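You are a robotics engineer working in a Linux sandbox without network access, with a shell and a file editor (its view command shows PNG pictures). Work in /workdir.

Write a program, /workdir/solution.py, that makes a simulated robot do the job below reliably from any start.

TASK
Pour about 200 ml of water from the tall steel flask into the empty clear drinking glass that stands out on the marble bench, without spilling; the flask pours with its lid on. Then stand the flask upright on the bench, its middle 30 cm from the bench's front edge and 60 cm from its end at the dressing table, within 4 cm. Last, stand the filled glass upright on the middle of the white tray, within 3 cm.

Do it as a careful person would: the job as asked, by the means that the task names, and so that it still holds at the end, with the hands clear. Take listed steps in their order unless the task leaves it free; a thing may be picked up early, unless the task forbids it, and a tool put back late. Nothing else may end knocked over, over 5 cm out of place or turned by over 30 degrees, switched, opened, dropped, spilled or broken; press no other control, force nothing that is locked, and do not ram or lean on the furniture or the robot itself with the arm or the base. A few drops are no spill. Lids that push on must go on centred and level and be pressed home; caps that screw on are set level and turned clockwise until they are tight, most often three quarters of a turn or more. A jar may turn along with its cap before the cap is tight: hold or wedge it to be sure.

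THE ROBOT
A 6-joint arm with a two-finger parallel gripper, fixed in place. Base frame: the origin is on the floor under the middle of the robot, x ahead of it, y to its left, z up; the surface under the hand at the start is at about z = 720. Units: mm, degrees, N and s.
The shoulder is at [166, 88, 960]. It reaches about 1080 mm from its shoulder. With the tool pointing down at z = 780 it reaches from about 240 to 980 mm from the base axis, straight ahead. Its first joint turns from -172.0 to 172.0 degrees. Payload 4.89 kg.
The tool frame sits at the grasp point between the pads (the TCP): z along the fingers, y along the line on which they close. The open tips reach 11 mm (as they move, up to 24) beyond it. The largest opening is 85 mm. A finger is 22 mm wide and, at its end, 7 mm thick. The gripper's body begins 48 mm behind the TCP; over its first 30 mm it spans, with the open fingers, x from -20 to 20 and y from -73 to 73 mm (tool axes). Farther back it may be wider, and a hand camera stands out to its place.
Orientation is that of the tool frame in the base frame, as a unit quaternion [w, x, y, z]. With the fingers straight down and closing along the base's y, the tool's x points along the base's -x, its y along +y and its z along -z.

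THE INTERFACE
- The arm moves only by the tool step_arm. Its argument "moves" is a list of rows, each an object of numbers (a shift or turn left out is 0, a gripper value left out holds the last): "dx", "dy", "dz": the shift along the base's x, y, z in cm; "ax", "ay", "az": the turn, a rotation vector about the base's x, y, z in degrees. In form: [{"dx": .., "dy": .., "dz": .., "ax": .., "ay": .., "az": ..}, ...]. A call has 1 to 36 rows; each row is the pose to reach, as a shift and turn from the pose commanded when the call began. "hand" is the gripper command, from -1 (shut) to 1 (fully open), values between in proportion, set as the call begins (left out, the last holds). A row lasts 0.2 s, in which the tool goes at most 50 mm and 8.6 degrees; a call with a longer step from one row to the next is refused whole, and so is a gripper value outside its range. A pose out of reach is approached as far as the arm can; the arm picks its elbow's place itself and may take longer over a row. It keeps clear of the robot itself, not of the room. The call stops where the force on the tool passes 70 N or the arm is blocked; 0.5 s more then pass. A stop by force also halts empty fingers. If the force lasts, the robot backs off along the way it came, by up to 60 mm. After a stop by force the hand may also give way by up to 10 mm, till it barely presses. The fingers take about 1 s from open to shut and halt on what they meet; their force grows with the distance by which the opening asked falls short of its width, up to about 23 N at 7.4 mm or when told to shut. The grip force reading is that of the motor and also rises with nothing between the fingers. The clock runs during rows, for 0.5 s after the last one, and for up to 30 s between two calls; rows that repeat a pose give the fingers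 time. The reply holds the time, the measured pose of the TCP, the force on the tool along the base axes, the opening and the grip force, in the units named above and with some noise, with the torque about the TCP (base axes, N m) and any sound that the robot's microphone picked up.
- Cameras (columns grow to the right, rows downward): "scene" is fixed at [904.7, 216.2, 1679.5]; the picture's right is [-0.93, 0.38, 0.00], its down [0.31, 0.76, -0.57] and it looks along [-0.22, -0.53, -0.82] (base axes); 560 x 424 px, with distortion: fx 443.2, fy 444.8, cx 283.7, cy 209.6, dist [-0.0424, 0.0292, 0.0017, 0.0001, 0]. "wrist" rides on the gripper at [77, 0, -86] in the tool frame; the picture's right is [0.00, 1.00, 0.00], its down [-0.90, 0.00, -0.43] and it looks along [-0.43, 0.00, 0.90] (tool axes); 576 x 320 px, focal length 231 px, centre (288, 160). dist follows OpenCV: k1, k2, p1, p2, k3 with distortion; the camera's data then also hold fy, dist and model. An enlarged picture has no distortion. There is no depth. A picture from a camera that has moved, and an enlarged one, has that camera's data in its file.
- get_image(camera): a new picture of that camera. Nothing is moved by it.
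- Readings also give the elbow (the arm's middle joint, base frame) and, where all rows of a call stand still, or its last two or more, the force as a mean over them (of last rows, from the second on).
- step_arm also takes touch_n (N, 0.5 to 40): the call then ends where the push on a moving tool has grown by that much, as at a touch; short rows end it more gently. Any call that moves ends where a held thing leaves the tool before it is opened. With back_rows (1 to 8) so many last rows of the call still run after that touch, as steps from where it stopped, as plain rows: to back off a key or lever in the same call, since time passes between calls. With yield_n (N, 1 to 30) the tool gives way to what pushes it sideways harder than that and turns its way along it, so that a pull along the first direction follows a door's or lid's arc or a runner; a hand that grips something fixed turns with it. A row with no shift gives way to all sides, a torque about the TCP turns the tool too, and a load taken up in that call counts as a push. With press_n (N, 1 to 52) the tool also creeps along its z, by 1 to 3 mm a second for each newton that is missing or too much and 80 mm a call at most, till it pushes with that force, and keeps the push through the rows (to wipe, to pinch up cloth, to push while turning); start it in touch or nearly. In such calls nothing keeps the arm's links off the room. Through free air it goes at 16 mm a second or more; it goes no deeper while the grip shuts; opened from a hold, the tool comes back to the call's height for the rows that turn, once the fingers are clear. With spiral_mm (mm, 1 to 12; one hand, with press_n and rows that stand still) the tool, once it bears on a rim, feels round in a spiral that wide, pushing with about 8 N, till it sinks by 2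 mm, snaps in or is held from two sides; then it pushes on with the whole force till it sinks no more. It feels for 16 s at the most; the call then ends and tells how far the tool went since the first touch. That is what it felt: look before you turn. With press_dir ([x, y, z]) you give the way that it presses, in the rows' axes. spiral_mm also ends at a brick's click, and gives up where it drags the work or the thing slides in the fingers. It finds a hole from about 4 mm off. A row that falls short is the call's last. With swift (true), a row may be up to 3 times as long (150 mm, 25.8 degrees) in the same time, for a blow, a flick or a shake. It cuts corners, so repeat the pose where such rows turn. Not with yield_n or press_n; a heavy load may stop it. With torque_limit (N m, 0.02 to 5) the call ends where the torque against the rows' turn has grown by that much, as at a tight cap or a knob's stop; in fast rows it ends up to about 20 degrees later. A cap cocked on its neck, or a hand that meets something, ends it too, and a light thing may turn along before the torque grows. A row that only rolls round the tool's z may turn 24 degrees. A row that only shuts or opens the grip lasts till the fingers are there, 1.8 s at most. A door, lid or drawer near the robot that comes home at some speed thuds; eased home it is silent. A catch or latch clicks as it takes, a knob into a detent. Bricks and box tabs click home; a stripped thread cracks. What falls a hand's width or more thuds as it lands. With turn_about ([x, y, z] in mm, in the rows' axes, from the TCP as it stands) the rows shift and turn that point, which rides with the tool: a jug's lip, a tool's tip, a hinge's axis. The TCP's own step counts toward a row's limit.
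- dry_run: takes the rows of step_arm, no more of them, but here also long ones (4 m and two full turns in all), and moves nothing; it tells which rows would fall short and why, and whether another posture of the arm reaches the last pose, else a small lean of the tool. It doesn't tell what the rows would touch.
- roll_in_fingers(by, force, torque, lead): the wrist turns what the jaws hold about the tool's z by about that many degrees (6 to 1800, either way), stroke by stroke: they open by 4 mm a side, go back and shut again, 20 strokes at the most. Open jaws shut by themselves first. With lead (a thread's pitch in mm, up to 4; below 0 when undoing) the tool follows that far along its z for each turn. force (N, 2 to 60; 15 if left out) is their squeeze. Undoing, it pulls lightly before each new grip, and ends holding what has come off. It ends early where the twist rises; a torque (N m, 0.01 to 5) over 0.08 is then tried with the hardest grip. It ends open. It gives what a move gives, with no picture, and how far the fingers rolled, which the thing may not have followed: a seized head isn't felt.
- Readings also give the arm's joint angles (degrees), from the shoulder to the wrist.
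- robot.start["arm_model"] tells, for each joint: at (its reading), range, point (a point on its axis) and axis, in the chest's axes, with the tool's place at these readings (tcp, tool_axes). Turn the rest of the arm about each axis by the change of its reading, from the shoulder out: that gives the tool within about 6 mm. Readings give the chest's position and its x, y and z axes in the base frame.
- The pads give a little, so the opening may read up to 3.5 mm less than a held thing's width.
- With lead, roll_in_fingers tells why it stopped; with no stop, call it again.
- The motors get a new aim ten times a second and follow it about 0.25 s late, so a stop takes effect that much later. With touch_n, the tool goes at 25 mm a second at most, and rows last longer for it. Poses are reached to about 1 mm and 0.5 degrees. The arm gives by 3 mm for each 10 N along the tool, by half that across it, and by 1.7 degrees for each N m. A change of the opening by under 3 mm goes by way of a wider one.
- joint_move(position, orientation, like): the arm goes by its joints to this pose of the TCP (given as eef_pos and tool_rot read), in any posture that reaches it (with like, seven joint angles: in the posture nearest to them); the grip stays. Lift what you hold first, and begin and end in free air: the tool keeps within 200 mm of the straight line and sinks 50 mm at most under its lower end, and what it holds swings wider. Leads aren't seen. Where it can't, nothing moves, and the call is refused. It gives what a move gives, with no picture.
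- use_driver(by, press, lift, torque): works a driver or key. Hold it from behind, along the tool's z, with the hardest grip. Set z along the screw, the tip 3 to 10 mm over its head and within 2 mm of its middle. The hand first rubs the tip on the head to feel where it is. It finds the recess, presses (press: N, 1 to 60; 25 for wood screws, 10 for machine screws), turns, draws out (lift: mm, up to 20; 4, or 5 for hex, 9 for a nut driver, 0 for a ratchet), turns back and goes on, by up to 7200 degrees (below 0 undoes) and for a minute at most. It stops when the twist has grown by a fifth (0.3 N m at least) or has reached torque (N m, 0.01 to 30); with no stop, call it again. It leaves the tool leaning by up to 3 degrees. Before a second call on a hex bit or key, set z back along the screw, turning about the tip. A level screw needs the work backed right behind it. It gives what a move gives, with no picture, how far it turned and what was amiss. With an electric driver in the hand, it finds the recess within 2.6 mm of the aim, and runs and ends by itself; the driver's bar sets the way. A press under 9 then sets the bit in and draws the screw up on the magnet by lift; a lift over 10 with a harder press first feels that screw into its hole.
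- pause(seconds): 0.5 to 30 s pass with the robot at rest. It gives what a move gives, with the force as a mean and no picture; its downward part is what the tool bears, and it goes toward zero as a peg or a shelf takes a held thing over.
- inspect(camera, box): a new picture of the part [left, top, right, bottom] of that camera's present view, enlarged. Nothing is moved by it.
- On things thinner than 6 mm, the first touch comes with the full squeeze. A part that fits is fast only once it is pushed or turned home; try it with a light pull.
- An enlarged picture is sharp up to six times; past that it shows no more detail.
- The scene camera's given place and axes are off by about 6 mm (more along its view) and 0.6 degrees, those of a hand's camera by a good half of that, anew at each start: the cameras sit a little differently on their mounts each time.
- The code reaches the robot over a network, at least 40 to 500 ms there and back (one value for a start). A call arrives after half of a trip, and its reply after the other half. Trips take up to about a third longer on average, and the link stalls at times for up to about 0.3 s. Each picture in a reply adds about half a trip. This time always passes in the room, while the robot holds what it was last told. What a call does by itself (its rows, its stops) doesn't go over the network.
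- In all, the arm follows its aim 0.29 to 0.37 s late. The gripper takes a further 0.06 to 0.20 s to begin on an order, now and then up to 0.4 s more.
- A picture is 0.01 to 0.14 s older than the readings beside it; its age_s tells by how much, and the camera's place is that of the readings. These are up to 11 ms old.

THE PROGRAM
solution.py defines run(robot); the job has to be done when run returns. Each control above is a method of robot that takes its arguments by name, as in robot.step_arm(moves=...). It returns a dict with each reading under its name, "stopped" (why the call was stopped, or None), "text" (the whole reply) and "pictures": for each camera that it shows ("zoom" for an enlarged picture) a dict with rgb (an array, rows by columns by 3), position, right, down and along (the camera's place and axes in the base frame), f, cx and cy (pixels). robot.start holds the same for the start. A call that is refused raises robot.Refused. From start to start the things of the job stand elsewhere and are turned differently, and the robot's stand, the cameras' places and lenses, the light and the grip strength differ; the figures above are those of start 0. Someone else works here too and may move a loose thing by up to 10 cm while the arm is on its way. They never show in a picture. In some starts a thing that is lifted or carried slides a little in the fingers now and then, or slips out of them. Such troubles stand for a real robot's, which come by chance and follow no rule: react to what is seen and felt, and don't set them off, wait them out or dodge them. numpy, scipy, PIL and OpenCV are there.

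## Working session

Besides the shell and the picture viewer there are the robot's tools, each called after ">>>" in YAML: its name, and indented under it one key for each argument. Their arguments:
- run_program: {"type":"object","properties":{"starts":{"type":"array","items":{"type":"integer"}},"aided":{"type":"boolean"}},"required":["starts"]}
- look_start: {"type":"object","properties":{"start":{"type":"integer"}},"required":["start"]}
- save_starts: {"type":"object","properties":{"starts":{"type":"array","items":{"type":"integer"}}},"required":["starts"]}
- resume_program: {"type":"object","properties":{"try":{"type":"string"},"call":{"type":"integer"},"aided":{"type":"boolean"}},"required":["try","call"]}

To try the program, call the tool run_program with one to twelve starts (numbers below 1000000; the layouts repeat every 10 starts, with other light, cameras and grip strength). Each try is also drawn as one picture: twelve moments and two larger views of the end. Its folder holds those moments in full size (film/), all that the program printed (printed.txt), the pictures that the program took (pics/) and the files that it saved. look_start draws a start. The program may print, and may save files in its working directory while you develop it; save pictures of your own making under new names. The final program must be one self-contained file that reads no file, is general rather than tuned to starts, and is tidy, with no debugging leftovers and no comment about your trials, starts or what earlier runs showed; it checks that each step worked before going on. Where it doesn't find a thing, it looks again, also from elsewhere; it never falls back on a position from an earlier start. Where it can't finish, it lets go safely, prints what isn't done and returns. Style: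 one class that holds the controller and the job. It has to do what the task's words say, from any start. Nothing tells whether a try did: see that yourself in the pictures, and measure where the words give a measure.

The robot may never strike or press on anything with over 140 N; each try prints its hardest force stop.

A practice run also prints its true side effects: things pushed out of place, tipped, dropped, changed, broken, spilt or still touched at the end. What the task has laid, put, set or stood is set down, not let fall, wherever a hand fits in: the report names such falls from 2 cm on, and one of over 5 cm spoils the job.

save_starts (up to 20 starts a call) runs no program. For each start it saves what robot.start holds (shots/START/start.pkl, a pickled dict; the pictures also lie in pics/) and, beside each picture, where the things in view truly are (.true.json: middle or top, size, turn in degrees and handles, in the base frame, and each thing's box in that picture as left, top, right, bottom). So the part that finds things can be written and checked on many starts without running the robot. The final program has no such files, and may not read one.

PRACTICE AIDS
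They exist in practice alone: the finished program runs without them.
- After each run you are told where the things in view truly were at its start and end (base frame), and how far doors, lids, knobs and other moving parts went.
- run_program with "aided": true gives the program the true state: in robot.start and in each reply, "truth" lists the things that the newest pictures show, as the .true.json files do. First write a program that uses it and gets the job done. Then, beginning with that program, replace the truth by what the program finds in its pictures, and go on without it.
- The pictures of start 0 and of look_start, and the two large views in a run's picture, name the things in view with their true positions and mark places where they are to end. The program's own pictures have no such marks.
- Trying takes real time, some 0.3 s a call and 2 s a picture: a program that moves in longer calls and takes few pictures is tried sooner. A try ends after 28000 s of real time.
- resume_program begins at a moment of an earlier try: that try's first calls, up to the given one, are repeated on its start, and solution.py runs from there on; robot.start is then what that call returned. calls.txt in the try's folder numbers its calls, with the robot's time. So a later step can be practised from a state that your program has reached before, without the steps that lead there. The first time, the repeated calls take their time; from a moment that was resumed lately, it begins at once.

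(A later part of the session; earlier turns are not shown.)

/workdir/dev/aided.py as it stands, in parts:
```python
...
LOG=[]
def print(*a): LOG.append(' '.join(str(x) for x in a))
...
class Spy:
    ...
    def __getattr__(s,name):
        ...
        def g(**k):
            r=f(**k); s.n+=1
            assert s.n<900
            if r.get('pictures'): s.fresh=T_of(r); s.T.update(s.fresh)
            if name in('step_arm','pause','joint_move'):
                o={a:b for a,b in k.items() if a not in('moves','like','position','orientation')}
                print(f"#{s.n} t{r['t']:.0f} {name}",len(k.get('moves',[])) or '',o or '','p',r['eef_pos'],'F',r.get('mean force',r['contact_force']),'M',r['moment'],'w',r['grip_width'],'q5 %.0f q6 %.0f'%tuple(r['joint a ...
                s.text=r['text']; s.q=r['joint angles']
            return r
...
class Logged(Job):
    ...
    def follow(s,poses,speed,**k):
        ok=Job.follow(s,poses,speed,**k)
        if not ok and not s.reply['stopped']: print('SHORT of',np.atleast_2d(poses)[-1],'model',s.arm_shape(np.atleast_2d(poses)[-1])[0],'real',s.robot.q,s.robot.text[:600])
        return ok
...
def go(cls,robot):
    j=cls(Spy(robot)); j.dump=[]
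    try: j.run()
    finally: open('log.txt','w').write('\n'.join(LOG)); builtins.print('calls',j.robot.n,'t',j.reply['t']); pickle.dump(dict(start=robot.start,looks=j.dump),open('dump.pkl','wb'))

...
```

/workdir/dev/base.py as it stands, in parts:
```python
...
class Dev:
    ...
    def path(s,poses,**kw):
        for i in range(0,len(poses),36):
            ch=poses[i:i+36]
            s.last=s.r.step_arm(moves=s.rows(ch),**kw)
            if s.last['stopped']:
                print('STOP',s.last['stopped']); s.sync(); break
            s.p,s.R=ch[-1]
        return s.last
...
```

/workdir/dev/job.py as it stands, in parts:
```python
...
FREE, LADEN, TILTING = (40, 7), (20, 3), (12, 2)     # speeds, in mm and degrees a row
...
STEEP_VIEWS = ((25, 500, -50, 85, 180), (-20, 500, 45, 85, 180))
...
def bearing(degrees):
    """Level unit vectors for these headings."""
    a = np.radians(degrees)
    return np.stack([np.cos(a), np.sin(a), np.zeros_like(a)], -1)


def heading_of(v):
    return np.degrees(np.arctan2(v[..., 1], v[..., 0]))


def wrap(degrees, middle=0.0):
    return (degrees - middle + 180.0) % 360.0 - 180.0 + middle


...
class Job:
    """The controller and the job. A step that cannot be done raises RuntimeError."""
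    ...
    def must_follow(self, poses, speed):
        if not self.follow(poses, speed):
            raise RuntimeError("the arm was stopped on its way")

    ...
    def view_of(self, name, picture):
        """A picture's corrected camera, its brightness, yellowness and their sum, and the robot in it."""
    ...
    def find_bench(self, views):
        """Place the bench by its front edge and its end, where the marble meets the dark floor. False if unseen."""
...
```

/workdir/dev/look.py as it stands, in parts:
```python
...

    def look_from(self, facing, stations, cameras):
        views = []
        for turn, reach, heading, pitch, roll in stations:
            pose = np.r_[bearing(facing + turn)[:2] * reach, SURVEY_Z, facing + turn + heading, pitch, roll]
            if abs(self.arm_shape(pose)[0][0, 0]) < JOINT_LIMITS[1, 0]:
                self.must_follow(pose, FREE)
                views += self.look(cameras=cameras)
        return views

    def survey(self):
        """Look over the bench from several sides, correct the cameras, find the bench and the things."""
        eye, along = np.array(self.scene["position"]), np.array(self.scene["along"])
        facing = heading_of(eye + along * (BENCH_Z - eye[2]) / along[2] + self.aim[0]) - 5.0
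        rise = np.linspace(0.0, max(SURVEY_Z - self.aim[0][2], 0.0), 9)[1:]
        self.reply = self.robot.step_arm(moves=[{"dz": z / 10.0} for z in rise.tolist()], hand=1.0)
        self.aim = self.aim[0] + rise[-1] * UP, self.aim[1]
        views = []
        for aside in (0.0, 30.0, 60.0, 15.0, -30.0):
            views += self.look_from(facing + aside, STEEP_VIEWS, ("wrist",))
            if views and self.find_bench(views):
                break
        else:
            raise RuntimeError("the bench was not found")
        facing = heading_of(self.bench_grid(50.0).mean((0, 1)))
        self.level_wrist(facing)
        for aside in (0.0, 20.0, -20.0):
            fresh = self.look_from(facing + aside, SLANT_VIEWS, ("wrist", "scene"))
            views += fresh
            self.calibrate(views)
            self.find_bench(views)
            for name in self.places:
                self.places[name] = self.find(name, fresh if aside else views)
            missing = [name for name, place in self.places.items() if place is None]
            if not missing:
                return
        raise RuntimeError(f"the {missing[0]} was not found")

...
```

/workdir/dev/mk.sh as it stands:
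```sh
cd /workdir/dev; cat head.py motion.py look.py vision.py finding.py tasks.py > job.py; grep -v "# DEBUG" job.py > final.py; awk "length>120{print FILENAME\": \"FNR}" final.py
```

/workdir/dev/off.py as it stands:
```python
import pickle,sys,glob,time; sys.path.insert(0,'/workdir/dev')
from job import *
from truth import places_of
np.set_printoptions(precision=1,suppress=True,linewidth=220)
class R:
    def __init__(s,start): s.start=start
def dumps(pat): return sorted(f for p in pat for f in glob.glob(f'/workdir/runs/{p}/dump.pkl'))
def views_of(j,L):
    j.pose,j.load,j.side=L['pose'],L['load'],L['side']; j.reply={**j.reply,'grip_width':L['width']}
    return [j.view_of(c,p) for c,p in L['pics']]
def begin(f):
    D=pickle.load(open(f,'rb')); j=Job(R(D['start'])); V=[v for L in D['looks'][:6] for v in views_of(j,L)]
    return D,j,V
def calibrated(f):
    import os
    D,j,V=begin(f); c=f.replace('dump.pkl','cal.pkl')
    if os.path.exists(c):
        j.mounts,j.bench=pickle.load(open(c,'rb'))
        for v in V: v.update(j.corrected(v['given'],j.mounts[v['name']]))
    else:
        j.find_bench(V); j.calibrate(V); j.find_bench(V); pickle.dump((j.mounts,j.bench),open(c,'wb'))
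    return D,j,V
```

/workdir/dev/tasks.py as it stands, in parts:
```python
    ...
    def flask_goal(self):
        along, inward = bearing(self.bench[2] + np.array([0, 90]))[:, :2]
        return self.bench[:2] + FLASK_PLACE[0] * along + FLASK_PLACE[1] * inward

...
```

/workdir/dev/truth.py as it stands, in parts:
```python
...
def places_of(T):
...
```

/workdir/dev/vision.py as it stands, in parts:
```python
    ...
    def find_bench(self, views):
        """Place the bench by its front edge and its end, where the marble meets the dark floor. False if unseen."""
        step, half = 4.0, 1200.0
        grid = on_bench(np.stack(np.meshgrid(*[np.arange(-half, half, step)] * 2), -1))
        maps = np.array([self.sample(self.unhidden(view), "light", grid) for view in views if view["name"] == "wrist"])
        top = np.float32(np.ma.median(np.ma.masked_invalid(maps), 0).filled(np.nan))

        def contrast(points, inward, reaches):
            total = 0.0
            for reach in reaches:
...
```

View /workdir/runs/044_start15/film.png

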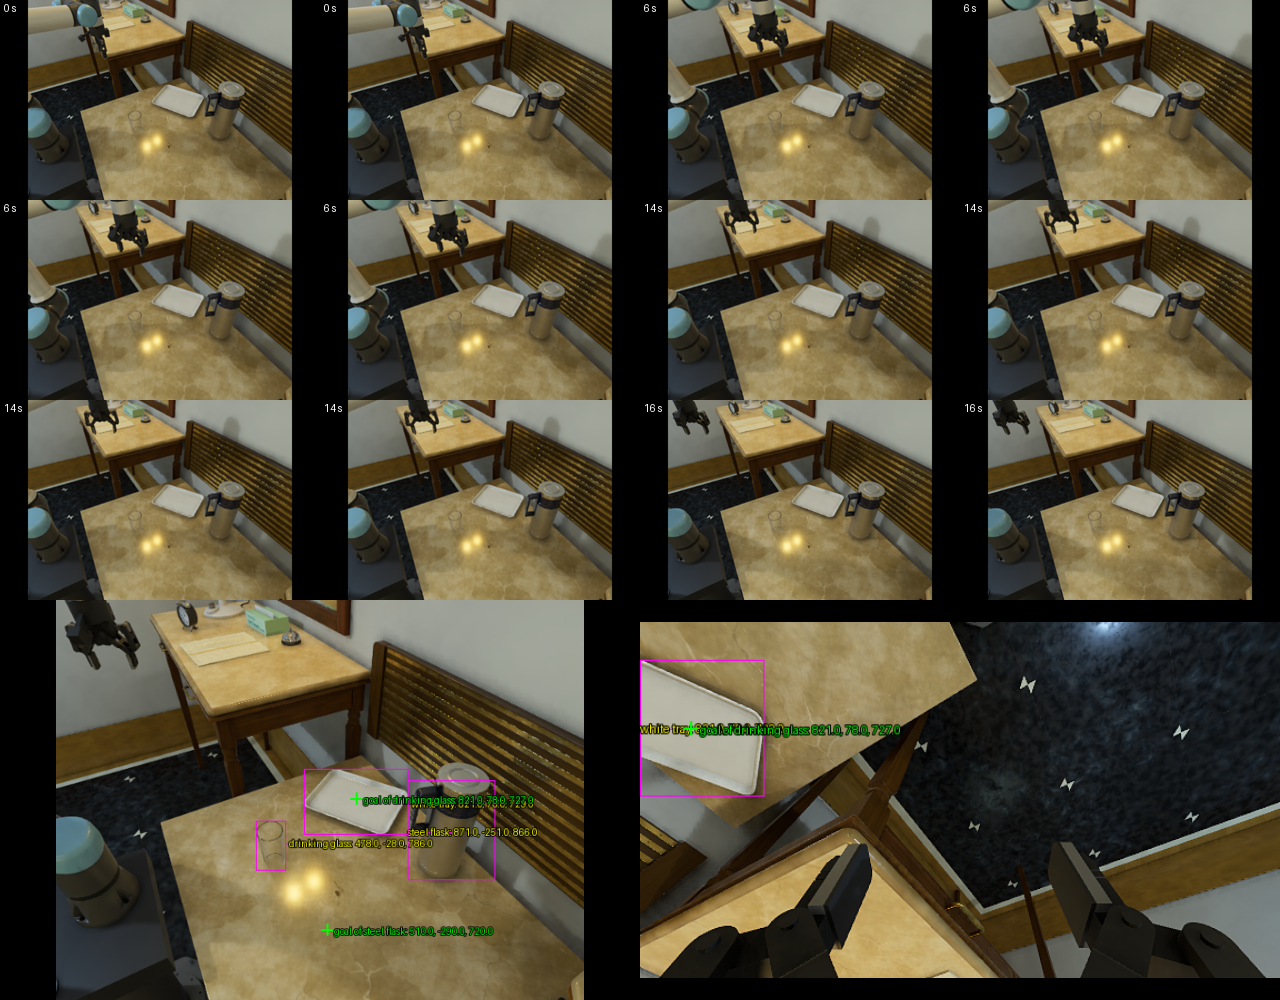

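```bash
cd /workdir/dev; cat t_bench.py; cat base.py | head -40; cat truth.py; grep -n "seen = " -B3 -A5 vision.py
```

```text
from off import *
import job
for f in dumps(sys.argv[1:]):
    D=pickle.load(open(f,'rb')); L=[l for l in D['looks'] if l['name'] is None]
    T=places_of(D['looks'][5]['T']) if D['looks'][5]['T'] else {}
    class R: start=D['start']
    j=Job(R); V=[]; s=f.split('/')[3]
    for k,l in enumerate(D['looks'][:14]):
        if l['name'] is not None: break
        j.pose=l['pose']
        V+=[j.view_of(c,p) for c,p in l['pics']]
        if k in (1,5,9,13):
            b=j.bench=j.find_bench(V); s+=f" | {k}: {None if b is None else b.round()} {np.round(j.debug_bench,1)}"
    print(s,'true',T.get('bench'),'facing0 %.0f'%(heading_of(D['looks'][0]['pose'])-25))
import numpy as np, pickle, cv2
from scipy.spatial.transform import Rotation as Rot
def q2R(q): return Rot.from_quat([q[1],q[2],q[3],q[0]]).as_matrix()
def R2q(R):
    q=Rot.from_matrix(R).as_quat(); return [float(q[3]),float(q[0]),float(q[1]),float(q[2])]
def unit(v): v=np.asarray(v,float); return v/np.linalg.norm(v)
def frame(z,xhint):
    z=unit(z); x=np.asarray(xhint,float); x=unit(x-z*(x@z)); return np.stack([x,np.cross(z,x),z],1)
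def hd(a): a=np.radians(a); return np.array([np.cos(a),np.sin(a),0.])
UP=np.array([0,0,1.])
class Dev:
    def __init__(s,robot):
        s.r=robot; s.last=robot.start; s.sync(); s.n=0; s.log=[]
    def sync(s):
        s.p=np.array(s.last['eef_pos'],float); s.R=q2R(s.last['tool_rot'])
    def truth(s,rep=None):
        t=(rep or s.last).get('truth')
        if isinstance(t,dict): t=t['things']
        return {x['name']:x for x in t}
    def rows(s,poses):
        out=[]
        for p,R in poses:
            d=(p-s.p)/10; a=np.degrees(Rot.from_matrix(R@s.R.T).as_rotvec())
            out.append(dict(dx=d[0],dy=d[1],dz=d[2],ax=a[0],ay=a[1],az=a[2]))
        return [{k:float(v) for k,v in r.items()} for r in out]
    def path(s,poses,**kw):
        for i in range(0,len(poses),36):
            ch=poses[i:i+36]
            s.last=s.r.step_arm(moves=s.rows(ch),**kw)
            if s.last['stopped']:
                print('STOP',s.last['stopped']); s.sync(); break
            s.p,s.R=ch[-1]
        return s.last
    def line(s,p,R=None,v=40,w=7):
        R=s.R if R is None else R; p=np.asarray(p,float)
        rv=Rot.from_matrix(R@s.R.T).as_rotvec()
        n=max(1,int(np.ceil(max(np.linalg.norm(p-s.p)/v,np.degrees(np.linalg.norm(rv))/w))))
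        return [(s.p+(p-s.p)*k/n,Rot.from_rotvec(rv*k/n).as_matrix()@s.R) for k in range(1,n+1)]
    def go(s,p,R=None,v=40,w=7,**kw): return s.path(s.line(p,R,v,w),**kw)
    def hand(s,h,n=5): return s.path([(s.p,s.R)]*n,hand=h)
import numpy as np
from base import hd, axis_of, bench_of
def places_of(T):
    out={}
    if 'steel flask' in T:
        c,u=axis_of(T); out['flask']=np.r_[c[:2],T['steel flask']['yaw']]
    if 'drinking glass' in T: out['glass']=np.r_[T['drinking glass']['centre'][:2],0.]
    if 'white tray' in T:
        t=T['white tray']; out['tray']=np.r_[t['centre'][:2],t['yaw']+(90 if t['size'][0]<t['size'][1] else 0)]
    if 'marble bench' in T:
        o,x,y=bench_of(T); out['bench']=np.r_[o[:2],T['marble bench']['yaw']]
    return out
135-        end = contrast(corners[:, None] + depths * inward - END_SKEW * (depths - FLASK_PLACE[1]) * along, along,
136-                       (3, 8, 20))
137-        self.debug_bench = front.max(), end.max()  # DEBUG
138:        seen = front.max() > 12.0 and end.max() > 10.0
139-        if seen:
140-            self.bench = np.r_[corners[end.argmax(), :2], heading]
141-        return seen
```

```bash
cd /workdir/dev; cat off.py; cat > t_bench.py <<'E'
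from off import *
import job
from multiprocessing import Pool
def one(f):
    D=pickle.load(open(f,'rb')); L=[l for l in D['looks'] if l['name'] is None]
    if not D['looks'] or not D['looks'][0]['pics']: return f+' -'
    T={}
    for l in D['looks']: T.update(places_of(l['T']))
    class R: start=D['start']
    j=Job(R); V=[]; s=f.split('/')[-2]
    for k,l in enumerate(D['looks'][:8]):
        if l['name'] is not None: break
        j.pose=l['pose']
        V+=[j.view_of(c,p) for c,p in l['pics']]
        if k%2 and (k==1 or l['pose'][4]>60) or k==5:
            ok=j.find_bench(V); s+=f" | {k}: {j.debug_bench[2].round()} {np.round(j.debug_bench[:2],1)}"
    return s+f" true {T.get('bench',np.zeros(1)).round()} facing0 {heading_of(D['looks'][0]['pose'])-25:.0f}"
with Pool(4) as p:
    for s in p.imap(one,dumps(sys.argv[1:])): print(s)
E
sed -i 's/self.debug_bench = front.max(), end.max()  # DEBUG/self.debug_bench = front.max(), end.max(), np.r_[corners[end.argmax(), :2], heading]  # DEBUG/' vision.py; sh mk.sh; nproc; timeout 560 python3 t_bench.py 044 041 040 037 021 | cut -c1-220
```

```text
import pickle,sys,glob,time; sys.path.insert(0,'/workdir/dev')
from job import *
from truth import places_of
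np.set_printoptions(precision=1,suppress=True,linewidth=220)
class R:
    def __init__(s,start): s.start=start
def dumps(pat): return sorted(f for p in pat for f in glob.glob(f'/workdir/runs/{p}/dump.pkl'))
def views_of(j,L):
    j.pose,j.load,j.side=L['pose'],L['load'],L['side']; j.reply={**j.reply,'grip_width':L['width']}
    return [j.view_of(c,p) for c,p in L['pics']]
def begin(f):
    D=pickle.load(open(f,'rb')); j=Job(R(D['start'])); V=[v for L in D['looks'][:6] for v in views_of(j,L)]
    return D,j,V
def calibrated(f):
    import os
    D,j,V=begin(f); c=f.replace('dump.pkl','cal.pkl')
    if os.path.exists(c):
        j.mounts,j.bench=pickle.load(open(c,'rb'))
        for v in V: v.update(j.corrected(v['given'],j.mounts[v['name']]))
    else:
        j.find_bench(V); j.calibrate(V); j.find_bench(V); pickle.dump((j.mounts,j.bench),open(c,'wb'))
    return D,j,V
2
```

```bash
cd /workdir/dev; sed -i 's/Pool(4)/Pool(2)/' t_bench.py; timeout 570 python3 t_bench.py '044*' '041*' '040*' '037*' '021*' | cut -c1-240
```

```text
021_start50 | 1: [753. 253. 225.] [39.9 16.8] | 5: [753. 258. 225.] [37.8 19.6] true [ 757.  248. -135.] facing0 -48
021_start51 | 1: [721. 149. 225.] [24.6 15.9] | 5: [720. 148. 225.] [29.3 17.9] true [ 721.  142. -135.] facing0 -29
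021_start52 | 1: [691. 243. 224.] [30.7 18.9] | 5: [691. 244. 225.] [30.6 21.4] true [ 686.  248. -135.] facing0 -39
021_start53 | 1: [764. 175. 225.] [38.8 15.4] | 5: [763. 171. 225.] [36.8 18.3] true [ 757.  177. -135.] facing0 -53
021_start54 | 1: [309. 216. 270.] [24.6 17.7] | 5: [310. 217. 270.] [24.1 18.6] true [310. 210. -90.] facing0 -14
021_start55 | 1: [204. 313. 271.] [15.7 17.9] | 5: [209. 315. 270.] [16.4 19.6] true [210. 310. -90.] facing0 -1
021_start56 | 1: [756. 244. 225.] [32.3 17.2] | 5: [756. 246. 225.] [32.8 21. ] true [ 757.  248. -135.] facing0 -36
021_start57 | 1: [260. 360. 270.] [18.2 19.8] | 5: [261. 360. 270.] [20.2 19.8] true [260. 360. -90.] facing0 5
021_start58 | 1: [726. 138. 224.] [22.  13.8] | 5: [721. 143. 225.] [23.8 16. ] true [ 721.  142. -135.] facing0 -27
021_start59 | 1: [139. 298. 315.] [21.8 18.4] | 5: [139. 296. 315.] [22.7 19. ] true [141. 297. -45.] facing0 11
037_start21 | 1: [724. 150. 225.] [24.6 15.6] | 5: [724. 145. 225.] [28.7 16.9] true [ 721.  142. -135.] facing0 -29
037_start32 | 1: [689. 238. 225.] [29.7 20.7] | 5: [691. 240. 225.] [29.5 20.8] true [ 686.  248. -135.] facing0 -39
037_start58 | 1: [726. 138. 224.] [22.  13.7] | 5: [721. 143. 225.] [23.8 15.9] true [ 721.  142. -135.] facing0 -27
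037_start61 | 1: [721. 143. 225.] [25.7 17.4] | 5: [722. 146. 225.] [27.2 21.2] true [ 721.  142. -135.] facing0 -32
037_start73 | 1: [751. 179. 225.] [37.7 14.8] | 5: [754. 180. 225.] [35.6 17.8] true [ 757.  177. -135.] facing0 -53
037_start75 | 1: [ 212. 1100.  270.] [15.5  0. ] | 5: [ 214. 1100.  270.] [17.6  0. ] true [210. 310. -90.] facing0 -43
040_start73 | 1: [751. 179. 225.] [37.8 14.8] | 5: [755. 181. 225.] [36.  17.9] true [ 757.  177. -135.] facing0 -53
040_start75 | 1: [ 217. 1099.  270.] [15.4  0. ] | 3: [213. 306. 270.] [23.  21.3] | 5: [213. 306. 270.] [23.  21.3] true [210. 310. -90.] facing0 -43
041_start70 | 1: [751. 253. 225.] [24.1 15.2] | 5: [750. 254. 225.] [24.8 19.9] true [ 757.  248. -135.] facing0 -18
041_start71 | 1: [718. 148. 225.] [17.9 16.8] | 5: [713. 149. 226.] [22.3 17.7] true [ 721.  142. -135.] facing0 -7
041_start72 | 1: [697. 252. 225.] [36.9 11.7] | 5: [688. 244. 225.] [36.  11.5] true [ 686.  248. -135.] facing0 -51
041_start74 | 1: [300. 204. 271.] [18.8 10.7] | 5: [300. 206. 271.] [20.7 10.9] true [310. 210. -90.] facing0 -42
041_start76 | 1: [753. 253. 225.] [24.2 14.7] | 5: [755. 255. 225.] [25.5 21.2] true [ 757.  248. -135.] facing0 -21
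041_start77 | 1: [260. 358. 270.] [25.8 19.6] | 5: [260. 358. 270.] [28.1 19.6] true [260. 360. -90.] facing0 -4
041_start78 | 1: [725. 143. 225.] [38.4 14.5] | 5: [723. 145. 225.] [36.6 14.7] true [ 721.  142. -135.] facing0 -50
041_start79 | 1: [143. 305. 314.] [23.5 19.4] | 5: [142. 304. 314.] [23.7 18.8] true [141. 297. -45.] facing0 18
044_start10 | 1: [754. 247. 225.] [26.5 15.9] | 5: [751. 246. 225.] [27.3 18.7] true [ 757.  248. -135.] facing0 -21
044_start11 | 1: [720. 142. 225.] [32.9 17.2] | 5: [721. 141. 225.] [36.4 20.5] true [ 721.  142. -135.] facing0 -40
044_start13 | 1: [758. 180. 225.] [35.4 14.6] | 5: [757. 177. 225.] [38.4 16.3] true [ 757.  177. -135.] facing0 -40
044_start15 | 1: [206. 306. 271.] [ 7.2 20.2] | 3: [213. 309. 270.] [ 9.8 21.3] true [210. 310. -90.] facing0 14
044_start16 | 1: [757. 259. 225.] [21.2 16.8] | 5: [749. 251. 225.] [22.3 13.6] true [ 757.  248. -135.] facing0 -5
044_start18 | 1: [725. 147. 225.] [18.4 15.1] | 5: [725. 148. 225.] [23.4 16.1] true [ 721.  142. -135.] facing0 -10
044_start62 | 1: [682. 244. 225.] [35.2 16.9] | 5: [683. 245. 225.] [34.3 19.2] true [ 686.  248. -135.] facing0 -49
044_start7 | 1: [259. 364. 270.] [19.1 19.1] | 5: [261. 366. 270.] [21.5 19.8] true [260. 360. -90.] facing0 4
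044_start71 | 1: [715. 149. 225.] [18.  16.2] | 5: [712. 150. 226.] [22.2 17.9] true [ 721.  142. -135.] facing0 -7
044_start8 | 1: [732. 143. 224.] [25.  14.1] | 5: [730. 145. 225.] [28.6 15. ] true [ 721.  142. -135.] facing0 -30
```

```bash
cd /workdir/dev; python3 - <<'E'
def edit(f,*pairs):
    t=open(f).read()
    for a,b in pairs:
        assert t.count(a)==1,(f,a)
        t=t.replace(a,b)
    open(f,'w').write(t)
edit('look.py',
('''    def look_from(self, facing, stations, cameras):
        views = []
''','''    def look_from(self, facing, stations, cameras):
        """Views from these stations, or from as near to them as the arm gets."""
        views = []
'''),
('''                self.must_follow(pose, FREE)
''','''                halfway = np.r_[bearing(heading_of(self.aim[0] + pose[:3]))[:2] * reach, pose[2:]]
                if not self.follow([halfway, pose], FREE) and self.reply["stopped"]:
                    raise RuntimeError("the arm was stopped on its way")
'''),
('''        for aside in (0.0, 30.0, 60.0, 15.0, -30.0):
            views += self.look_from(facing + aside, STEEP_VIEWS, ("wrist",))
            if views and self.find_bench(views):
                break
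        else:
''','''        for aside in (0.0, 30.0, -30.0, 55.0, -55.0):
            views += self.look_from(facing + aside, STEEP_VIEWS, ("wrist",))
            if views and self.find_bench(views):
                break
        if self.bench is None:
'''))
edit('vision.py',
('''where the marble meets the dark floor. False if unseen."""''','''where the marble meets the dark floor. False if unsure."""'''),
('''        seen = front.max() > 12.0 and end.max() > 10.0
        if seen:
            self.bench = np.r_[corners[end.argmax(), :2], heading]
        return seen
''','''        if min(front.max(), end.max()) > 7.0:
            self.bench = np.r_[corners[end.argmax(), :2], heading]
        return front.max() > 16.0 and end.max() > 13.0
'''))
E
sh mk.sh; cat > sur.py <<'E'
from aided import *
def run(robot):
    j=Logged(Spy(robot)); j.dump=[]
    try:
        j.survey(); T=places_of(j.robot.T); e={k:j.places[k]-T[k] for k in j.places}
        s='ERR '+' '.join('%s %.0f/%.0f'%(k,np.hypot(*v[:2]),wrap(v[2]*(2 if k=='tray' else 1))) for k,v in e.items())
        if 'bench' in T:
            g=j.flask_goal(); b=j.bench; j.bench=T['bench']; s+=' goal %.0f'%np.linalg.norm(g-j.flask_goal())
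        else: s+=' goal at %s'%j.flask_goal()
        builtins.print(s,'edges %.0f %.0f'%j.debug_bench[:2],'looks',len(j.dump),'short',sum('SHORT' in l for l in LOG))
    finally: open('log.txt','w').write('\n'.join(LOG)); pickle.dump(dict(start=robot.start,looks=j.dump),open('dump.pkl','wb'))
E
cat > /workdir/solution.py <<'E'
import sys; sys.path.insert(0,'/workdir/dev'); import sur
def run(robot): sur.run(robot)
E
```

```text
(no output)
```

>>> run_program:
  starts: [15,75,74,72,205,215,204,207,209,219,203,201]
  aided: true

```text
start 15: the program ran to its end; ended at 42 s after 26 calls; force stops 0; side effects: none; picture: runs/045_start15/film.png
truly, at the start (base frame, mm): steel flask middle [871.0, -251.0, 866.0], turned 156.0 degrees; drinking glass middle [478.0, -28.0, 786.0], turned 171.0 degrees; marble bench top [600.0, -295.0, 720.0], turned -90.0 degrees; white tray middle [821.0, 78.0, 729.0], turned -147.0 degrees
truly, at the end (base frame, mm): steel flask middle [871.0, -251.0, 866.0], turned 156.0 degrees; drinking glass middle [478.0, -28.0, 786.0], turned 171.0 degrees; marble bench top [600.0, -295.0, 720.0], turned -90.0 degrees; white tray middle [821.0, 78.0, 729.0], turned -147.0 degrees
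ERR flask 2/0 glass 0/0 tray 2/0 goal 2 edges 22 21 looks 10 short 0

start 75: the program ran to its end; ended at 45 s after 22 calls; force stops 0; side effects: none; picture: runs/045_start75/film.png
truly, at the start (base frame, mm): steel flask middle [871.0, -251.0, 866.0], turned 156.0 degrees; drinking glass middle [478.0, -28.0, 786.0], turned 171.0 degrees; marble bench top [600.0, -295.0, 720.0], turned -90.0 degrees; white tray middle [821.0, 78.0, 729.0], turned -147.0 degrees
truly, at the end (base frame, mm): steel flask middle [871.0, -251.0, 866.0], turned 156.0 degrees; drinking glass middle [478.0, -28.0, 786.0], turned 171.0 degrees; marble bench top [600.0, -295.0, 720.0], turned -90.0 degrees; white tray middle [821.0, 78.0, 729.0], turned -147.0 degrees
ERR flask 1/-1 glass 2/0 tray 1/1 goal 2 edges 23 21 looks 8 short 0

start 74: the program ran to its end; ended at 37 s after 22 calls; force stops 0; side effects: none; picture: runs/045_start74/film.png
truly, at the start (base frame, mm): steel flask middle [828.0, -388.0, 866.0], turned -124.0 degrees; drinking glass middle [530.0, -164.0, 786.0], turned 93.0 degrees; marble bench top [700.0, -395.0, 720.0], turned -90.0 degrees; white tray middle [907.0, 67.0, 729.0], turned -10.0 degrees
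truly, at the end (base frame, mm): steel flask middle [828.0, -388.0, 866.0], turned -124.0 degrees; drinking glass middle [530.0, -164.0, 786.0], turned 93.0 degrees; marble bench top [700.0, -395.0, 720.0], turned -90.0 degrees; white tray middle [907.0, 67.0, 729.0], turned -10.0 degrees
ERR flask 0/-0 glass 0/0 tray 2/2 goal 2 edges 24 19 looks 8 short 0

start 72: the program ran to its end; ended at 35 s after 22 calls; force stops 0; side effects: none; picture: runs/045_start72/film.png
truly, at the start (base frame, mm): steel flask middle [533.0, -567.0, 866.0], turned 136.0 degrees; drinking glass middle [629.0, -124.0, 786.0], turned -145.0 degrees; marble bench top [534.0, -456.0, 720.0], turned -135.0 degrees; white tray middle [838.0, -262.0, 729.0], turned 31.0 degrees; flask lid middle [544.0, -578.0, 1012.0], turned 136.0 degrees
truly, at the end (base frame, mm): steel flask middle [533.0, -567.0, 866.0], turned 136.0 degrees; drinking glass middle [629.0, -124.0, 786.0], turned -145.0 degrees; marble bench top [534.0, -456.0, 720.0], turned -135.0 degrees; white tray middle [838.0, -262.0, 729.0], turned 31.0 degrees
ERR flask 3/-0 glass 1/0 tray 2/-2 goal 5 edges 38 20 looks 8 short 0

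start 205: the program ran to its end; ended at 30 s after 18 calls; force stops 0; side effects: none; picture: runs/045_start205/film.png
truly, at the start (base frame, mm): steel flask middle [871.0, -251.0, 866.0], turned 156.0 degrees; drinking glass middle [478.0, -28.0, 786.0], turned 171.0 degrees; marble bench top [600.0, -295.0, 720.0], turned -90.0 degrees; white tray middle [821.0, 78.0, 729.0], turned -147.0 degrees; flask lid middle [885.0, -257.0, 1012.0], turned 156.0 degrees
truly, at the end (base frame, mm): steel flask middle [871.0, -251.0, 866.0], turned 156.0 degrees; drinking glass middle [478.0, -28.0, 786.0], turned 171.0 degrees; marble bench top [600.0, -295.0, 720.0], turned -90.0 degrees; white tray middle [821.0, 78.0, 729.0], turned -147.0 degrees
ERR flask 0/2 glass 0/0 tray 3/0 goal 3 edges 22 21 looks 6 short 0

start 215: the program ran to its end; ended at 47 s after 26 calls; force stops 0; side effects: none; picture: runs/045_start215/film.png
truly, at the start (base frame, mm): steel flask middle [871.0, -251.0, 866.0], turned 156.0 degrees; drinking glass middle [478.0, -28.0, 786.0], turned 171.0 degrees; marble bench top [600.0, -295.0, 720.0], turned -90.0 degrees; white tray middle [821.0, 78.0, 729.0], turned -147.0 degrees
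truly, at the end (base frame, mm): steel flask middle [871.0, -251.0, 866.0], turned 156.0 degrees; drinking glass middle [478.0, -28.0, 786.0], turned 171.0 degrees; marble bench top [600.0, -295.0, 720.0], turned -90.0 degrees; white tray middle [821.0, 78.0, 729.0], turned -147.0 degrees
ERR flask 2/-1 glass 0/0 tray 2/0 goal 1 edges 23 20 looks 10 short 0

start 204: the program ran to its end; ended at 27 s after 18 calls; force stops 0; side effects: none; picture: runs/045_start204/film.png
truly, at the start (base frame, mm): steel flask middle [828.0, -388.0, 866.0], turned -124.0 degrees; drinking glass middle [530.0, -164.0, 786.0], turned 93.0 degrees; marble bench top [700.0, -395.0, 720.0], turned -90.0 degrees; white tray middle [907.0, 67.0, 729.0], turned -10.0 degrees
truly, at the end (base frame, mm): steel flask middle [828.0, -388.0, 866.0], turned -124.0 degrees; drinking glass middle [530.0, -164.0, 786.0], turned 93.0 degrees; marble bench top [700.0, -395.0, 720.0], turned -90.0 degrees; white tray middle [907.0, 67.0, 729.0], turned -10.0 degrees
ERR flask 1/0 glass 0/0 tray 3/2 goal 3 edges 17 19 looks 6 short 0

start 207: the program ran to its end; ended at 44 s after 26 calls; force stops 0; side effects: none; picture: runs/045_start207/film.png
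truly, at the start (base frame, mm): steel flask middle [809.0, -357.0, 866.0], turned 138.0 degrees; drinking glass middle [507.0, 8.0, 786.0], turned 13.0 degrees; marble bench top [650.0, -245.0, 720.0], turned -90.0 degrees; white tray middle [910.0, 171.0, 729.0], turned -62.0 degrees
truly, at the end (base frame, mm): steel flask middle [809.0, -357.0, 866.0], turned 138.0 degrees; drinking glass middle [507.0, 8.0, 786.0], turned 13.0 degrees; marble bench top [650.0, -245.0, 720.0], turned -90.0 degrees; white tray middle [910.0, 171.0, 729.0], turned -62.0 degrees
ERR flask 3/-2 glass 2/0 tray 6/2 goal 4 edges 26 19 looks 10 short 0

start 209: the program ran to its end; ended at 33 s after 18 calls; force stops 0; side effects: none; picture: runs/045_start209/film.png
truly, at the start (base frame, mm): steel flask middle [879.0, 212.0, 866.0], turned 125.0 degrees; drinking glass middle [607.0, 185.0, 786.0], turned 94.0 degrees; marble bench top [845.0, 145.0, 720.0], turned -45.0 degrees; white tray middle [700.0, 557.0, 729.0], turned -83.0 degrees
truly, at the end (base frame, mm): steel flask middle [879.0, 212.0, 866.0], turned 125.0 degrees; drinking glass middle [607.0, 185.0, 786.0], turned 94.0 degrees; marble bench top [845.0, 145.0, 720.0], turned -45.0 degrees; white tray middle [700.0, 557.0, 729.0], turned -83.0 degrees
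ERR flask 2/0 glass 1/0 tray 2/-1 goal 3 edges 24 19 looks 6 short 0

start 219: the program ran to its end; ended at 26 s after 18 calls; force stops 0; side effects: none; picture: runs/045_start219/film.png
truly, at the start (base frame, mm): steel flask middle [879.0, 211.0, 866.0], turned 124.0 degrees; drinking glass middle [607.0, 185.0, 786.0], turned 94.0 degrees; marble bench top [845.0, 145.0, 720.0], turned -45.0 degrees; white tray middle [700.0, 557.0, 729.0], turned -83.0 degrees; flask lid middle [887.0, 199.0, 1012.0], turned 124.0 degrees
truly, at the end (base frame, mm): steel flask middle [879.0, 211.0, 866.0], turned 124.0 degrees; drinking glass middle [607.0, 185.0, 786.0], turned 94.0 degrees; marble bench top [845.0, 145.0, 720.0], turned -45.0 degrees; white tray middle [700.0, 557.0, 729.0], turned -83.0 degrees
ERR flask 1/-1 glass 3/0 tray 2/0 goal 2 edges 23 17 looks 6 short 0

start 203: the program ran to its end; ended at 26 s after 18 calls; force stops 0; side effects: none; picture: runs/045_start203/film.png
truly, at the start (base frame, mm): steel flask middle [636.0, -682.0, 866.0], turned -170.0 degrees; drinking glass middle [660.0, -290.0, 786.0], turned 6.0 degrees; marble bench top [605.0, -527.0, 720.0], turned -135.0 degrees; white tray middle [998.0, -433.0, 729.0], turned -150.0 degrees; flask lid middle [651.0, -679.0, 1012.0], turned -170.0 degrees
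truly, at the end (base frame, mm): steel flask middle [636.0, -682.0, 866.0], turned -170.0 degrees; drinking glass middle [660.0, -290.0, 786.0], turned 6.0 degrees; marble bench top [605.0, -527.0, 720.0], turned -135.0 degrees; white tray middle [998.0, -433.0, 729.0], turned -150.0 degrees
ERR flask 1/2 glass 1/0 tray 4/0 goal 3 edges 37 18 looks 6 short 0

start 201: the program ran to its end; ended at 31 s after 18 calls; force stops 0; side effects: none; picture: runs/045_start201/film.png
truly, at the start (base frame, mm): steel flask middle [605.0, -434.0, 866.0], turned 165.0 degrees; drinking glass middle [698.0, -145.0, 786.0], turned 58.0 degrees; marble bench top [569.0, -562.0, 720.0], turned -135.0 degrees; white tray middle [879.0, -300.0, 729.0], turned -134.0 degrees; flask lid middle [620.0, -438.0, 1012.0], turned 165.0 degrees
truly, at the end (base frame, mm): steel flask middle [605.0, -434.0, 866.0], turned 165.0 degrees; drinking glass middle [698.0, -145.0, 786.0], turned 58.0 degrees; marble bench top [569.0, -562.0, 720.0], turned -135.0 degrees; white tray middle [879.0, -300.0, 729.0], turned -134.0 degrees; flask lid middle [620.0, -438.0, 1012.0], turned 165.0 degrees
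ERR flask 1/1 glass 1/0 tray 1/1 goal 1 edges 24 19 looks 6 short 0
```

```bash
cd /workdir/dev; sh mk.sh; cp final.py /workdir/solution.py; cp final.py /workdir/solution_v046.py; python3 -m pyflakes /workdir/solution.py 2>&1 | head; grep -n "debug\|DEBUG\|open(" /workdir/solution.py
```

```text
python3.13: No module named pyflakes
```

>>> run_program:
  starts: [80,81,82,83,84,85,86,87,88,89]

```text
start 80: the program ran to its end; ended at 472 s after 190 calls; force stops 0; side effects: none; picture: runs/046_start80/film.png
truly, at the start (base frame, mm): steel flask middle [631.0, -515.0, 866.0], turned 167.0 degrees; drinking glass middle [739.0, -122.0, 786.0], turned -9.0 degrees; marble bench top [605.0, -456.0, 720.0], turned -135.0 degrees; white tray middle [1027.0, -339.0, 729.0], turned -152.0 degrees; flask lid middle [646.0, -519.0, 1012.0], turned 167.0 degrees
truly, at the end (base frame, mm): steel flask middle [536.0, -403.0, 866.0], turned -118.0 degrees; drinking glass middle [1025.0, -337.0, 790.0], turned -29.0 degrees; marble bench top [605.0, -456.0, 720.0], turned -135.0 degrees; white tray middle [1027.0, -339.0, 729.0], turned -152.0 degrees; flask lid middle [544.0, -389.0, 1012.0], turned -118.0 degrees
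truly, parts that move: top chest drawer slides from 0 (shut) to 343 (open) mm: 0 at the start, 0 to 0 on the way, 0 at the end; middle chest drawer slides from 0 (shut) to 343 (open) mm: 0 at the start, 0 to 0 on the way, 0 at the end
Done: 189 ml poured, the flask at its place, the glass on the tray.

start 81: the program ran to its end; ended at 494 s after 190 calls; force stops 0; side effects: none; picture: runs/046_start81/film.png
truly, at the start (base frame, mm): steel flask middle [604.0, -434.0, 866.0], turned 165.0 degrees; drinking glass middle [698.0, -145.0, 786.0], turned 58.0 degrees; marble bench top [569.0, -562.0, 720.0], turned -135.0 degrees; white tray middle [879.0, -301.0, 729.0], turned -134.0 degrees; flask lid middle [619.0, -438.0, 1012.0], turned 165.0 degrees
truly, at the end (base frame, mm): steel flask middle [500.0, -503.0, 866.0], turned -138.0 degrees; drinking glass middle [878.0, -303.0, 790.0], turned 48.0 degrees; white tray middle [879.0, -301.0, 729.0], turned -134.0 degrees; flask lid middle [512.0, -493.0, 1012.0], turned -138.0 degrees
truly, parts that move: top chest drawer slides from 0 (shut) to 343 (open) mm: 0 at the start, 0 to 0 on the way, 0 at the end; middle chest drawer slides from 0 (shut) to 343 (open) mm: 0 at the start, 0 to 0 on the way, 0 at the end
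Done: 194 ml poured, the flask at its place, the glass on the tray.

start 82: the program ran to its end; ended at 507 s after 169 calls; force stops 0; side effects: none; picture: runs/046_start82/film.png
truly, at the start (base frame, mm): steel flask middle [533.0, -567.0, 866.0], turned 136.0 degrees; drinking glass middle [629.0, -124.0, 786.0], turned -145.0 degrees; marble bench top [534.0, -456.0, 720.0], turned -135.0 degrees; white tray middle [838.0, -262.0, 729.0], turned 31.0 degrees; flask lid middle [544.0, -578.0, 1012.0], turned 136.0 degrees
truly, at the end (base frame, mm): steel flask middle [460.0, -388.0, 866.0], turned -154.0 degrees; drinking glass middle [838.0, -262.0, 790.0], turned -155.0 degrees; marble bench top [534.0, -456.0, 720.0], turned -135.0 degrees; white tray middle [838.0, -262.0, 729.0], turned 31.0 degrees; flask lid middle [474.0, -381.0, 1012.0], turned -154.0 degrees
Done: 200 ml poured, the flask at its place, the glass on the tray.

start 83: the program ran to its end; ended at 423 s after 159 calls; force stops 0; side effects: none; picture: runs/046_start83/film.png
truly, at the start (base frame, mm): steel flask middle [636.0, -682.0, 866.0], turned -170.0 degrees; drinking glass middle [660.0, -290.0, 786.0], turned 6.0 degrees; marble bench top [605.0, -527.0, 720.0], turned -135.0 degrees; white tray middle [998.0, -433.0, 729.0], turned -150.0 degrees
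truly, at the end (base frame, mm): steel flask middle [533.0, -468.0, 866.0], turned -112.0 degrees; drinking glass middle [996.0, -435.0, 790.0], turned 20.0 degrees; marble bench top [605.0, -527.0, 720.0], turned -135.0 degrees; white tray middle [998.0, -433.0, 729.0], turned -150.0 degrees; flask lid middle [539.0, -454.0, 1012.0], turned -112.0 degrees
truly, parts that move: top chest drawer slides from 0 (shut) to 343 (open) mm: 0 at the start, 0 to 0 on the way, 0 at the end; middle chest drawer slides from 0 (shut) to 343 (open) mm: 0 at the start, 0 to 0 on the way, 0 at the end
Done: 195 ml poured, the flask at its place, the glass on the tray.

start 84: the program ran to its end; ended at 1489 s after 740 calls; force stops 0; side effects: none; picture: runs/046_start84/film.png
truly, at the start (base frame, mm): steel flask middle [828.0, -388.0, 866.0], turned -124.0 degrees; drinking glass middle [530.0, -164.0, 786.0], turned 93.0 degrees; marble bench top [700.0, -395.0, 720.0], turned -90.0 degrees; white tray middle [907.0, 67.0, 729.0], turned -10.0 degrees; flask lid middle [837.0, -375.0, 1012.0], turned -124.0 degrees
truly, at the end (base frame, mm): steel flask middle [618.0, -396.0, 866.0], turned -58.0 degrees; drinking glass middle [530.0, -164.0, 786.0], turned 93.0 degrees; white tray middle [907.0, 67.0, 729.0], turned -10.0 degrees; flask lid middle [610.0, -383.0, 1012.0], turned -58.0 degrees
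truly, parts that move: middle chest drawer slides from 0 (shut) to 343 (open) mm: 0 at the start, 0 to 0 on the way, 0 at the end
Stopped, because the glass could not be taken. Not done: standing the glass on the tray, checking the flask's place.

start 85: the program ran to its end; ended at 561 s after 228 calls; force stops 0; side effects: none; picture: runs/046_start85/film.png
truly, at the start (base frame, mm): steel flask middle [871.0, -251.0, 866.0], turned 156.0 degrees; drinking glass middle [478.0, -28.0, 786.0], turned 171.0 degrees; marble bench top [600.0, -295.0, 720.0], turned -90.0 degrees; white tray middle [821.0, 78.0, 729.0], turned -147.0 degrees; flask lid middle [885.0, -257.0, 1012.0], turned 156.0 degrees
truly, at the end (base frame, mm): steel flask middle [494.0, -290.0, 866.0], turned 176.0 degrees; drinking glass middle [822.0, 78.0, 790.0], turned -29.0 degrees; marble bench top [600.0, -295.0, 720.0], turned -90.0 degrees; white tray middle [821.0, 78.0, 729.0], turned -147.0 degrees; flask lid middle [510.0, -291.0, 1012.0], turned 176.0 degrees
Done: 190 ml poured, the flask at its place, the glass on the tray.

start 86: the program ran to its end; ended at 430 s after 175 calls; force stops 0; side effects: none; picture: runs/046_start86/film.png
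truly, at the start (base frame, mm): steel flask middle [824.0, -569.0, 866.0], turned -75.0 degrees; drinking glass middle [660.0, -117.0, 786.0], turned 101.0 degrees; marble bench top [605.0, -456.0, 720.0], turned -135.0 degrees; white tray middle [933.0, -270.0, 729.0], turned -131.0 degrees
truly, at the end (base frame, mm): steel flask middle [534.0, -400.0, 866.0], turned -114.0 degrees; drinking glass middle [933.0, -269.0, 790.0], turned 71.0 degrees; marble bench top [605.0, -456.0, 720.0], turned -135.0 degrees; white tray middle [933.0, -270.0, 729.0], turned -131.0 degrees; flask lid middle [540.0, -386.0, 1012.0], turned -114.0 degrees
Done: 197 ml poured, the flask at its place, the glass on the tray.

start 87: the program ran to its end; ended at 458 s after 163 calls; force stops 0; side effects: none; picture: runs/046_start87/film.png
truly, at the start (base frame, mm): steel flask middle [809.0, -357.0, 866.0], turned 138.0 degrees; drinking glass middle [507.0, 8.0, 786.0], turned 13.0 degrees; marble bench top [650.0, -245.0, 720.0], turned -90.0 degrees; white tray middle [910.0, 171.0, 729.0], turned -62.0 degrees
truly, at the end (base frame, mm): steel flask middle [565.0, -227.0, 866.0], turned 35.0 degrees; drinking glass middle [907.0, 171.0, 790.0], turned 23.0 degrees; marble bench top [650.0, -245.0, 720.0], turned -90.0 degrees; white tray middle [910.0, 171.0, 729.0], turned -62.0 degrees; flask lid middle [552.0, -236.0, 1012.0], turned 35.0 degrees
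Done: 191 ml poured, the flask at its place, the glass on the tray.

start 88: the program ran to its end; ended at 508 s after 179 calls; force stops 0; side effects: none; picture: runs/046_start88/film.png
truly, at the start (base frame, mm): steel flask middle [473.0, -632.0, 866.0], turned -119.0 degrees; drinking glass middle [671.0, -227.0, 786.0], turned 104.0 degrees; marble bench top [569.0, -562.0, 720.0], turned -135.0 degrees; white tray middle [945.0, -238.0, 729.0], turned -134.0 degrees; flask lid middle [481.0, -618.0, 1012.0], turned -119.0 degrees
truly, at the end (base frame, mm): steel flask middle [499.0, -505.0, 866.0], turned -139.0 degrees; drinking glass middle [944.0, -239.0, 790.0], turned 105.0 degrees; marble bench top [569.0, -562.0, 720.0], turned -135.0 degrees; white tray middle [945.0, -238.0, 729.0], turned -134.0 degrees; flask lid middle [511.0, -495.0, 1012.0], turned -139.0 degrees
Done: 215 ml poured, the flask at its place, the glass on the tray.

start 89: the program ran to its end; ended at 425 s after 160 calls; force stops 0; side effects: none; picture: runs/046_start89/film.png
truly, at the start (base frame, mm): steel flask middle [879.0, 211.0, 866.0], turned 124.0 degrees; drinking glass middle [607.0, 185.0, 786.0], turned 94.0 degrees; marble bench top [845.0, 145.0, 720.0], turned -45.0 degrees; white tray middle [700.0, 557.0, 729.0], turned -83.0 degrees
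truly, at the end (base frame, mm): steel flask middle [771.0, 88.0, 866.0], turned 115.0 degrees; drinking glass middle [698.0, 558.0, 790.0], turned 94.0 degrees; marble bench top [845.0, 145.0, 720.0], turned -45.0 degrees; white tray middle [700.0, 557.0, 729.0], turned -83.0 degrees
Done: 212 ml poured, the flask at its place, the glass on the tray.
```

```bash
cd /workdir/runs/046_start84; ls; ls pics | wc -l; sed -n 105,215p calls.txt | cut -c1-150
```

```text
calls.txt
film
film.png
pics
printed.txt
solution.py
632
105 191.1 s step_arm
106 193.6 s step_arm
107 193.6 s get_image
108 193.7 s inspect
109 194.9 s get_image
110 195.0 s get_image
111 197.4 s get_image
112 197.5 s get_image
113 202.5 s step_arm
114 204.0 s step_arm
115 207.4 s step_arm
116 207.5 s get_image
117 207.6 s inspect
118 217.5 s step_arm
119 217.6 s get_image
120 217.7 s inspect
121 219.9 s step_arm
122 219.9 s get_image
123 220.0 s inspect
124 221.5 s step_arm
125 225.0 s step_arm
126 227.0 s step_arm
127 227.9 s step_arm
128 229.4 s pause
129 236.9 s step_arm
130 238.9 s step_arm
131 242.2 s step_arm
132 244.8 s step_arm
133 244.9 s get_image
134 244.9 s inspect
135 246.5 s step_arm
136 248.3 s step_arm
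137 250.8 s step_arm
138 250.8 s get_image
139 250.9 s inspect
140 254.8 s step_arm
141 256.2 s step_arm
142 259.7 s step_arm
143 259.7 s get_image
144 259.8 s inspect
145 263.8 s step_arm
146 267.1 s step_arm
147 267.1 s get_image
148 267.2 s inspect
149 268.7 s step_arm
150 270.6 s step_arm
151 273.0 s step_arm
152 273.1 s get_image
153 273.2 s inspect
154 274.6 s get_image
155 274.7 s get_image
156 276.5 s get_image
157 276.6 s get_image
158 280.7 s step_arm
159 282.2 s step_arm
160 285.7 s step_arm
161 285.8 s get_image
162 285.9 s inspect
163 296.0 s step_arm
164 296.1 s get_image
165 296.2 s inspect
166 298.5 s step_arm
167 298.6 s get_image
168 298.6 s inspect
169 300.0 s step_arm
170 303.5 s step_arm
171 305.6 s step_arm
172 306.4 s step_arm
173 307.9 s pause
174 315.4 s step_arm
175 317.5 s step_arm
176 320.7 s step_arm
177 323.2 s step_arm
178 323.3 s get_image
179 323.4 s inspect
180 324.9 s step_arm
181 326.9 s step_arm
182 329.5 s step_arm
183 329.5 s get_image
184 329.6 s inspect
185 330.7 s get_image
186 330.8 s get_image
187 335.9 s step_arm
188 337.6 s step_arm
189 341.0 s step_arm
190 341.1 s get_image
191 341.1 s inspect
192 351.1 s step_arm
193 351.1 s get_image
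194 351.2 s inspect
195 353.4 s step_arm
196 353.4 s get_image
197 353.5 s inspect
198 355.2 s step_arm
199 358.7 s step_arm
200 360.8 s step_arm
201 361.6 s step_arm
202 363.2 s pause
203 370.6 s step_arm
204 372.5 s step_arm
205 375.8 s step_arm
206 378.2 s step_arm
207 378.3 s get_image
208 378.4 s inspect
209 379.9 s step_arm
210 381.8 s step_arm
211 384.3 s step_arm
212 384.3 s get_image
213 384.4 s inspect
214 387.9 s step_arm
215 389.5 s step_arm
```

View /workdir/runs/046_start84/film.png

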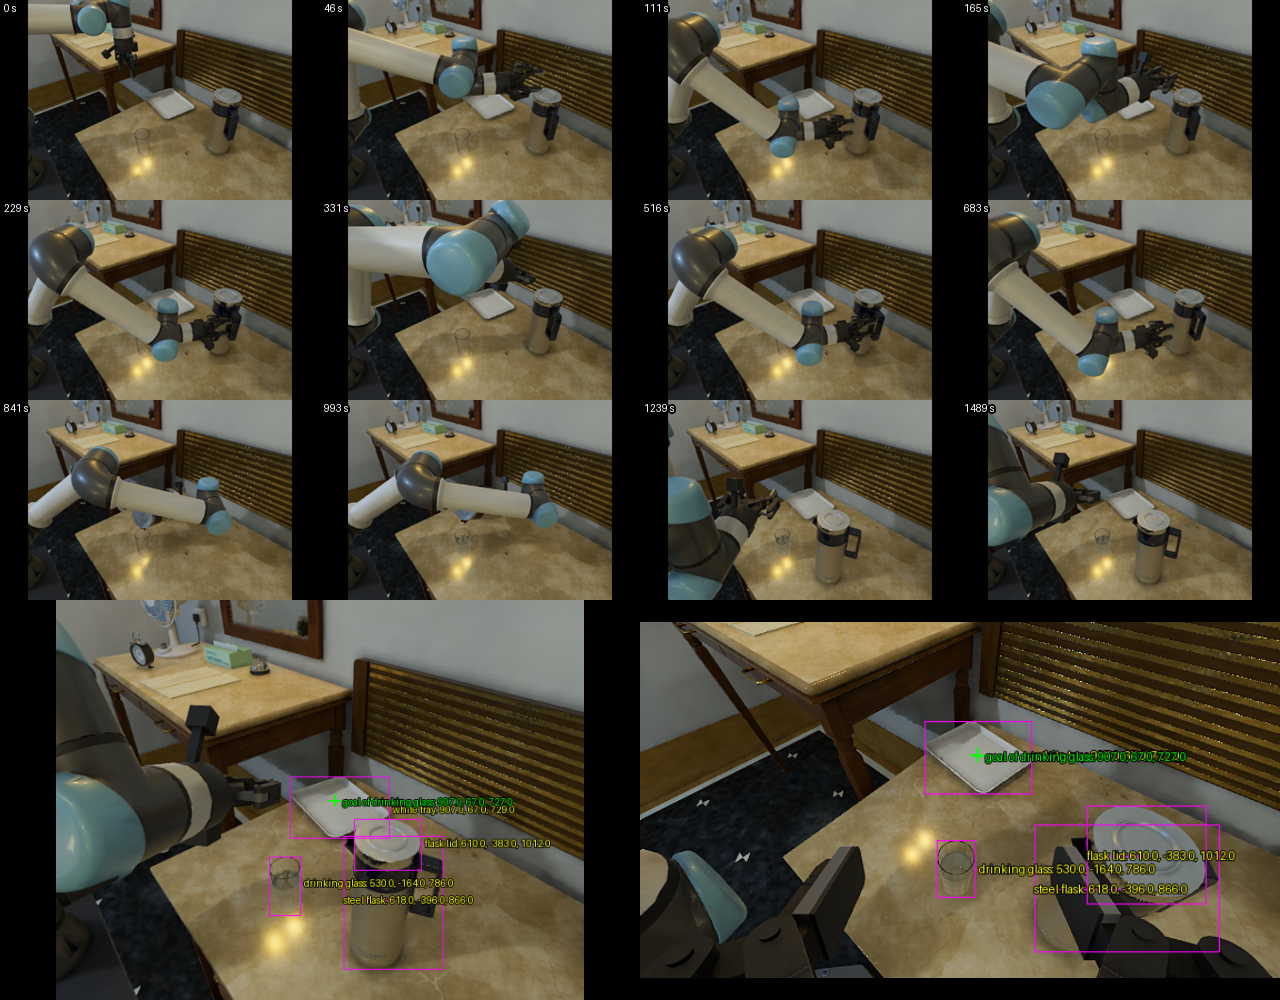

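```bash
cd /workdir/dev; sed -i 's/assert s.n<900/assert s.n<MAXN/; s/^LOG=\[\]/LOG=[]; MAXN=900/' aided.py; cat > /workdir/solution.py <<'E'
import sys; sys.path.insert(0,'/workdir/dev'); import aided
aided.MAXN=110
def run(robot): aided.go(aided.Logged, robot)
E
```

```text
(no output)
```

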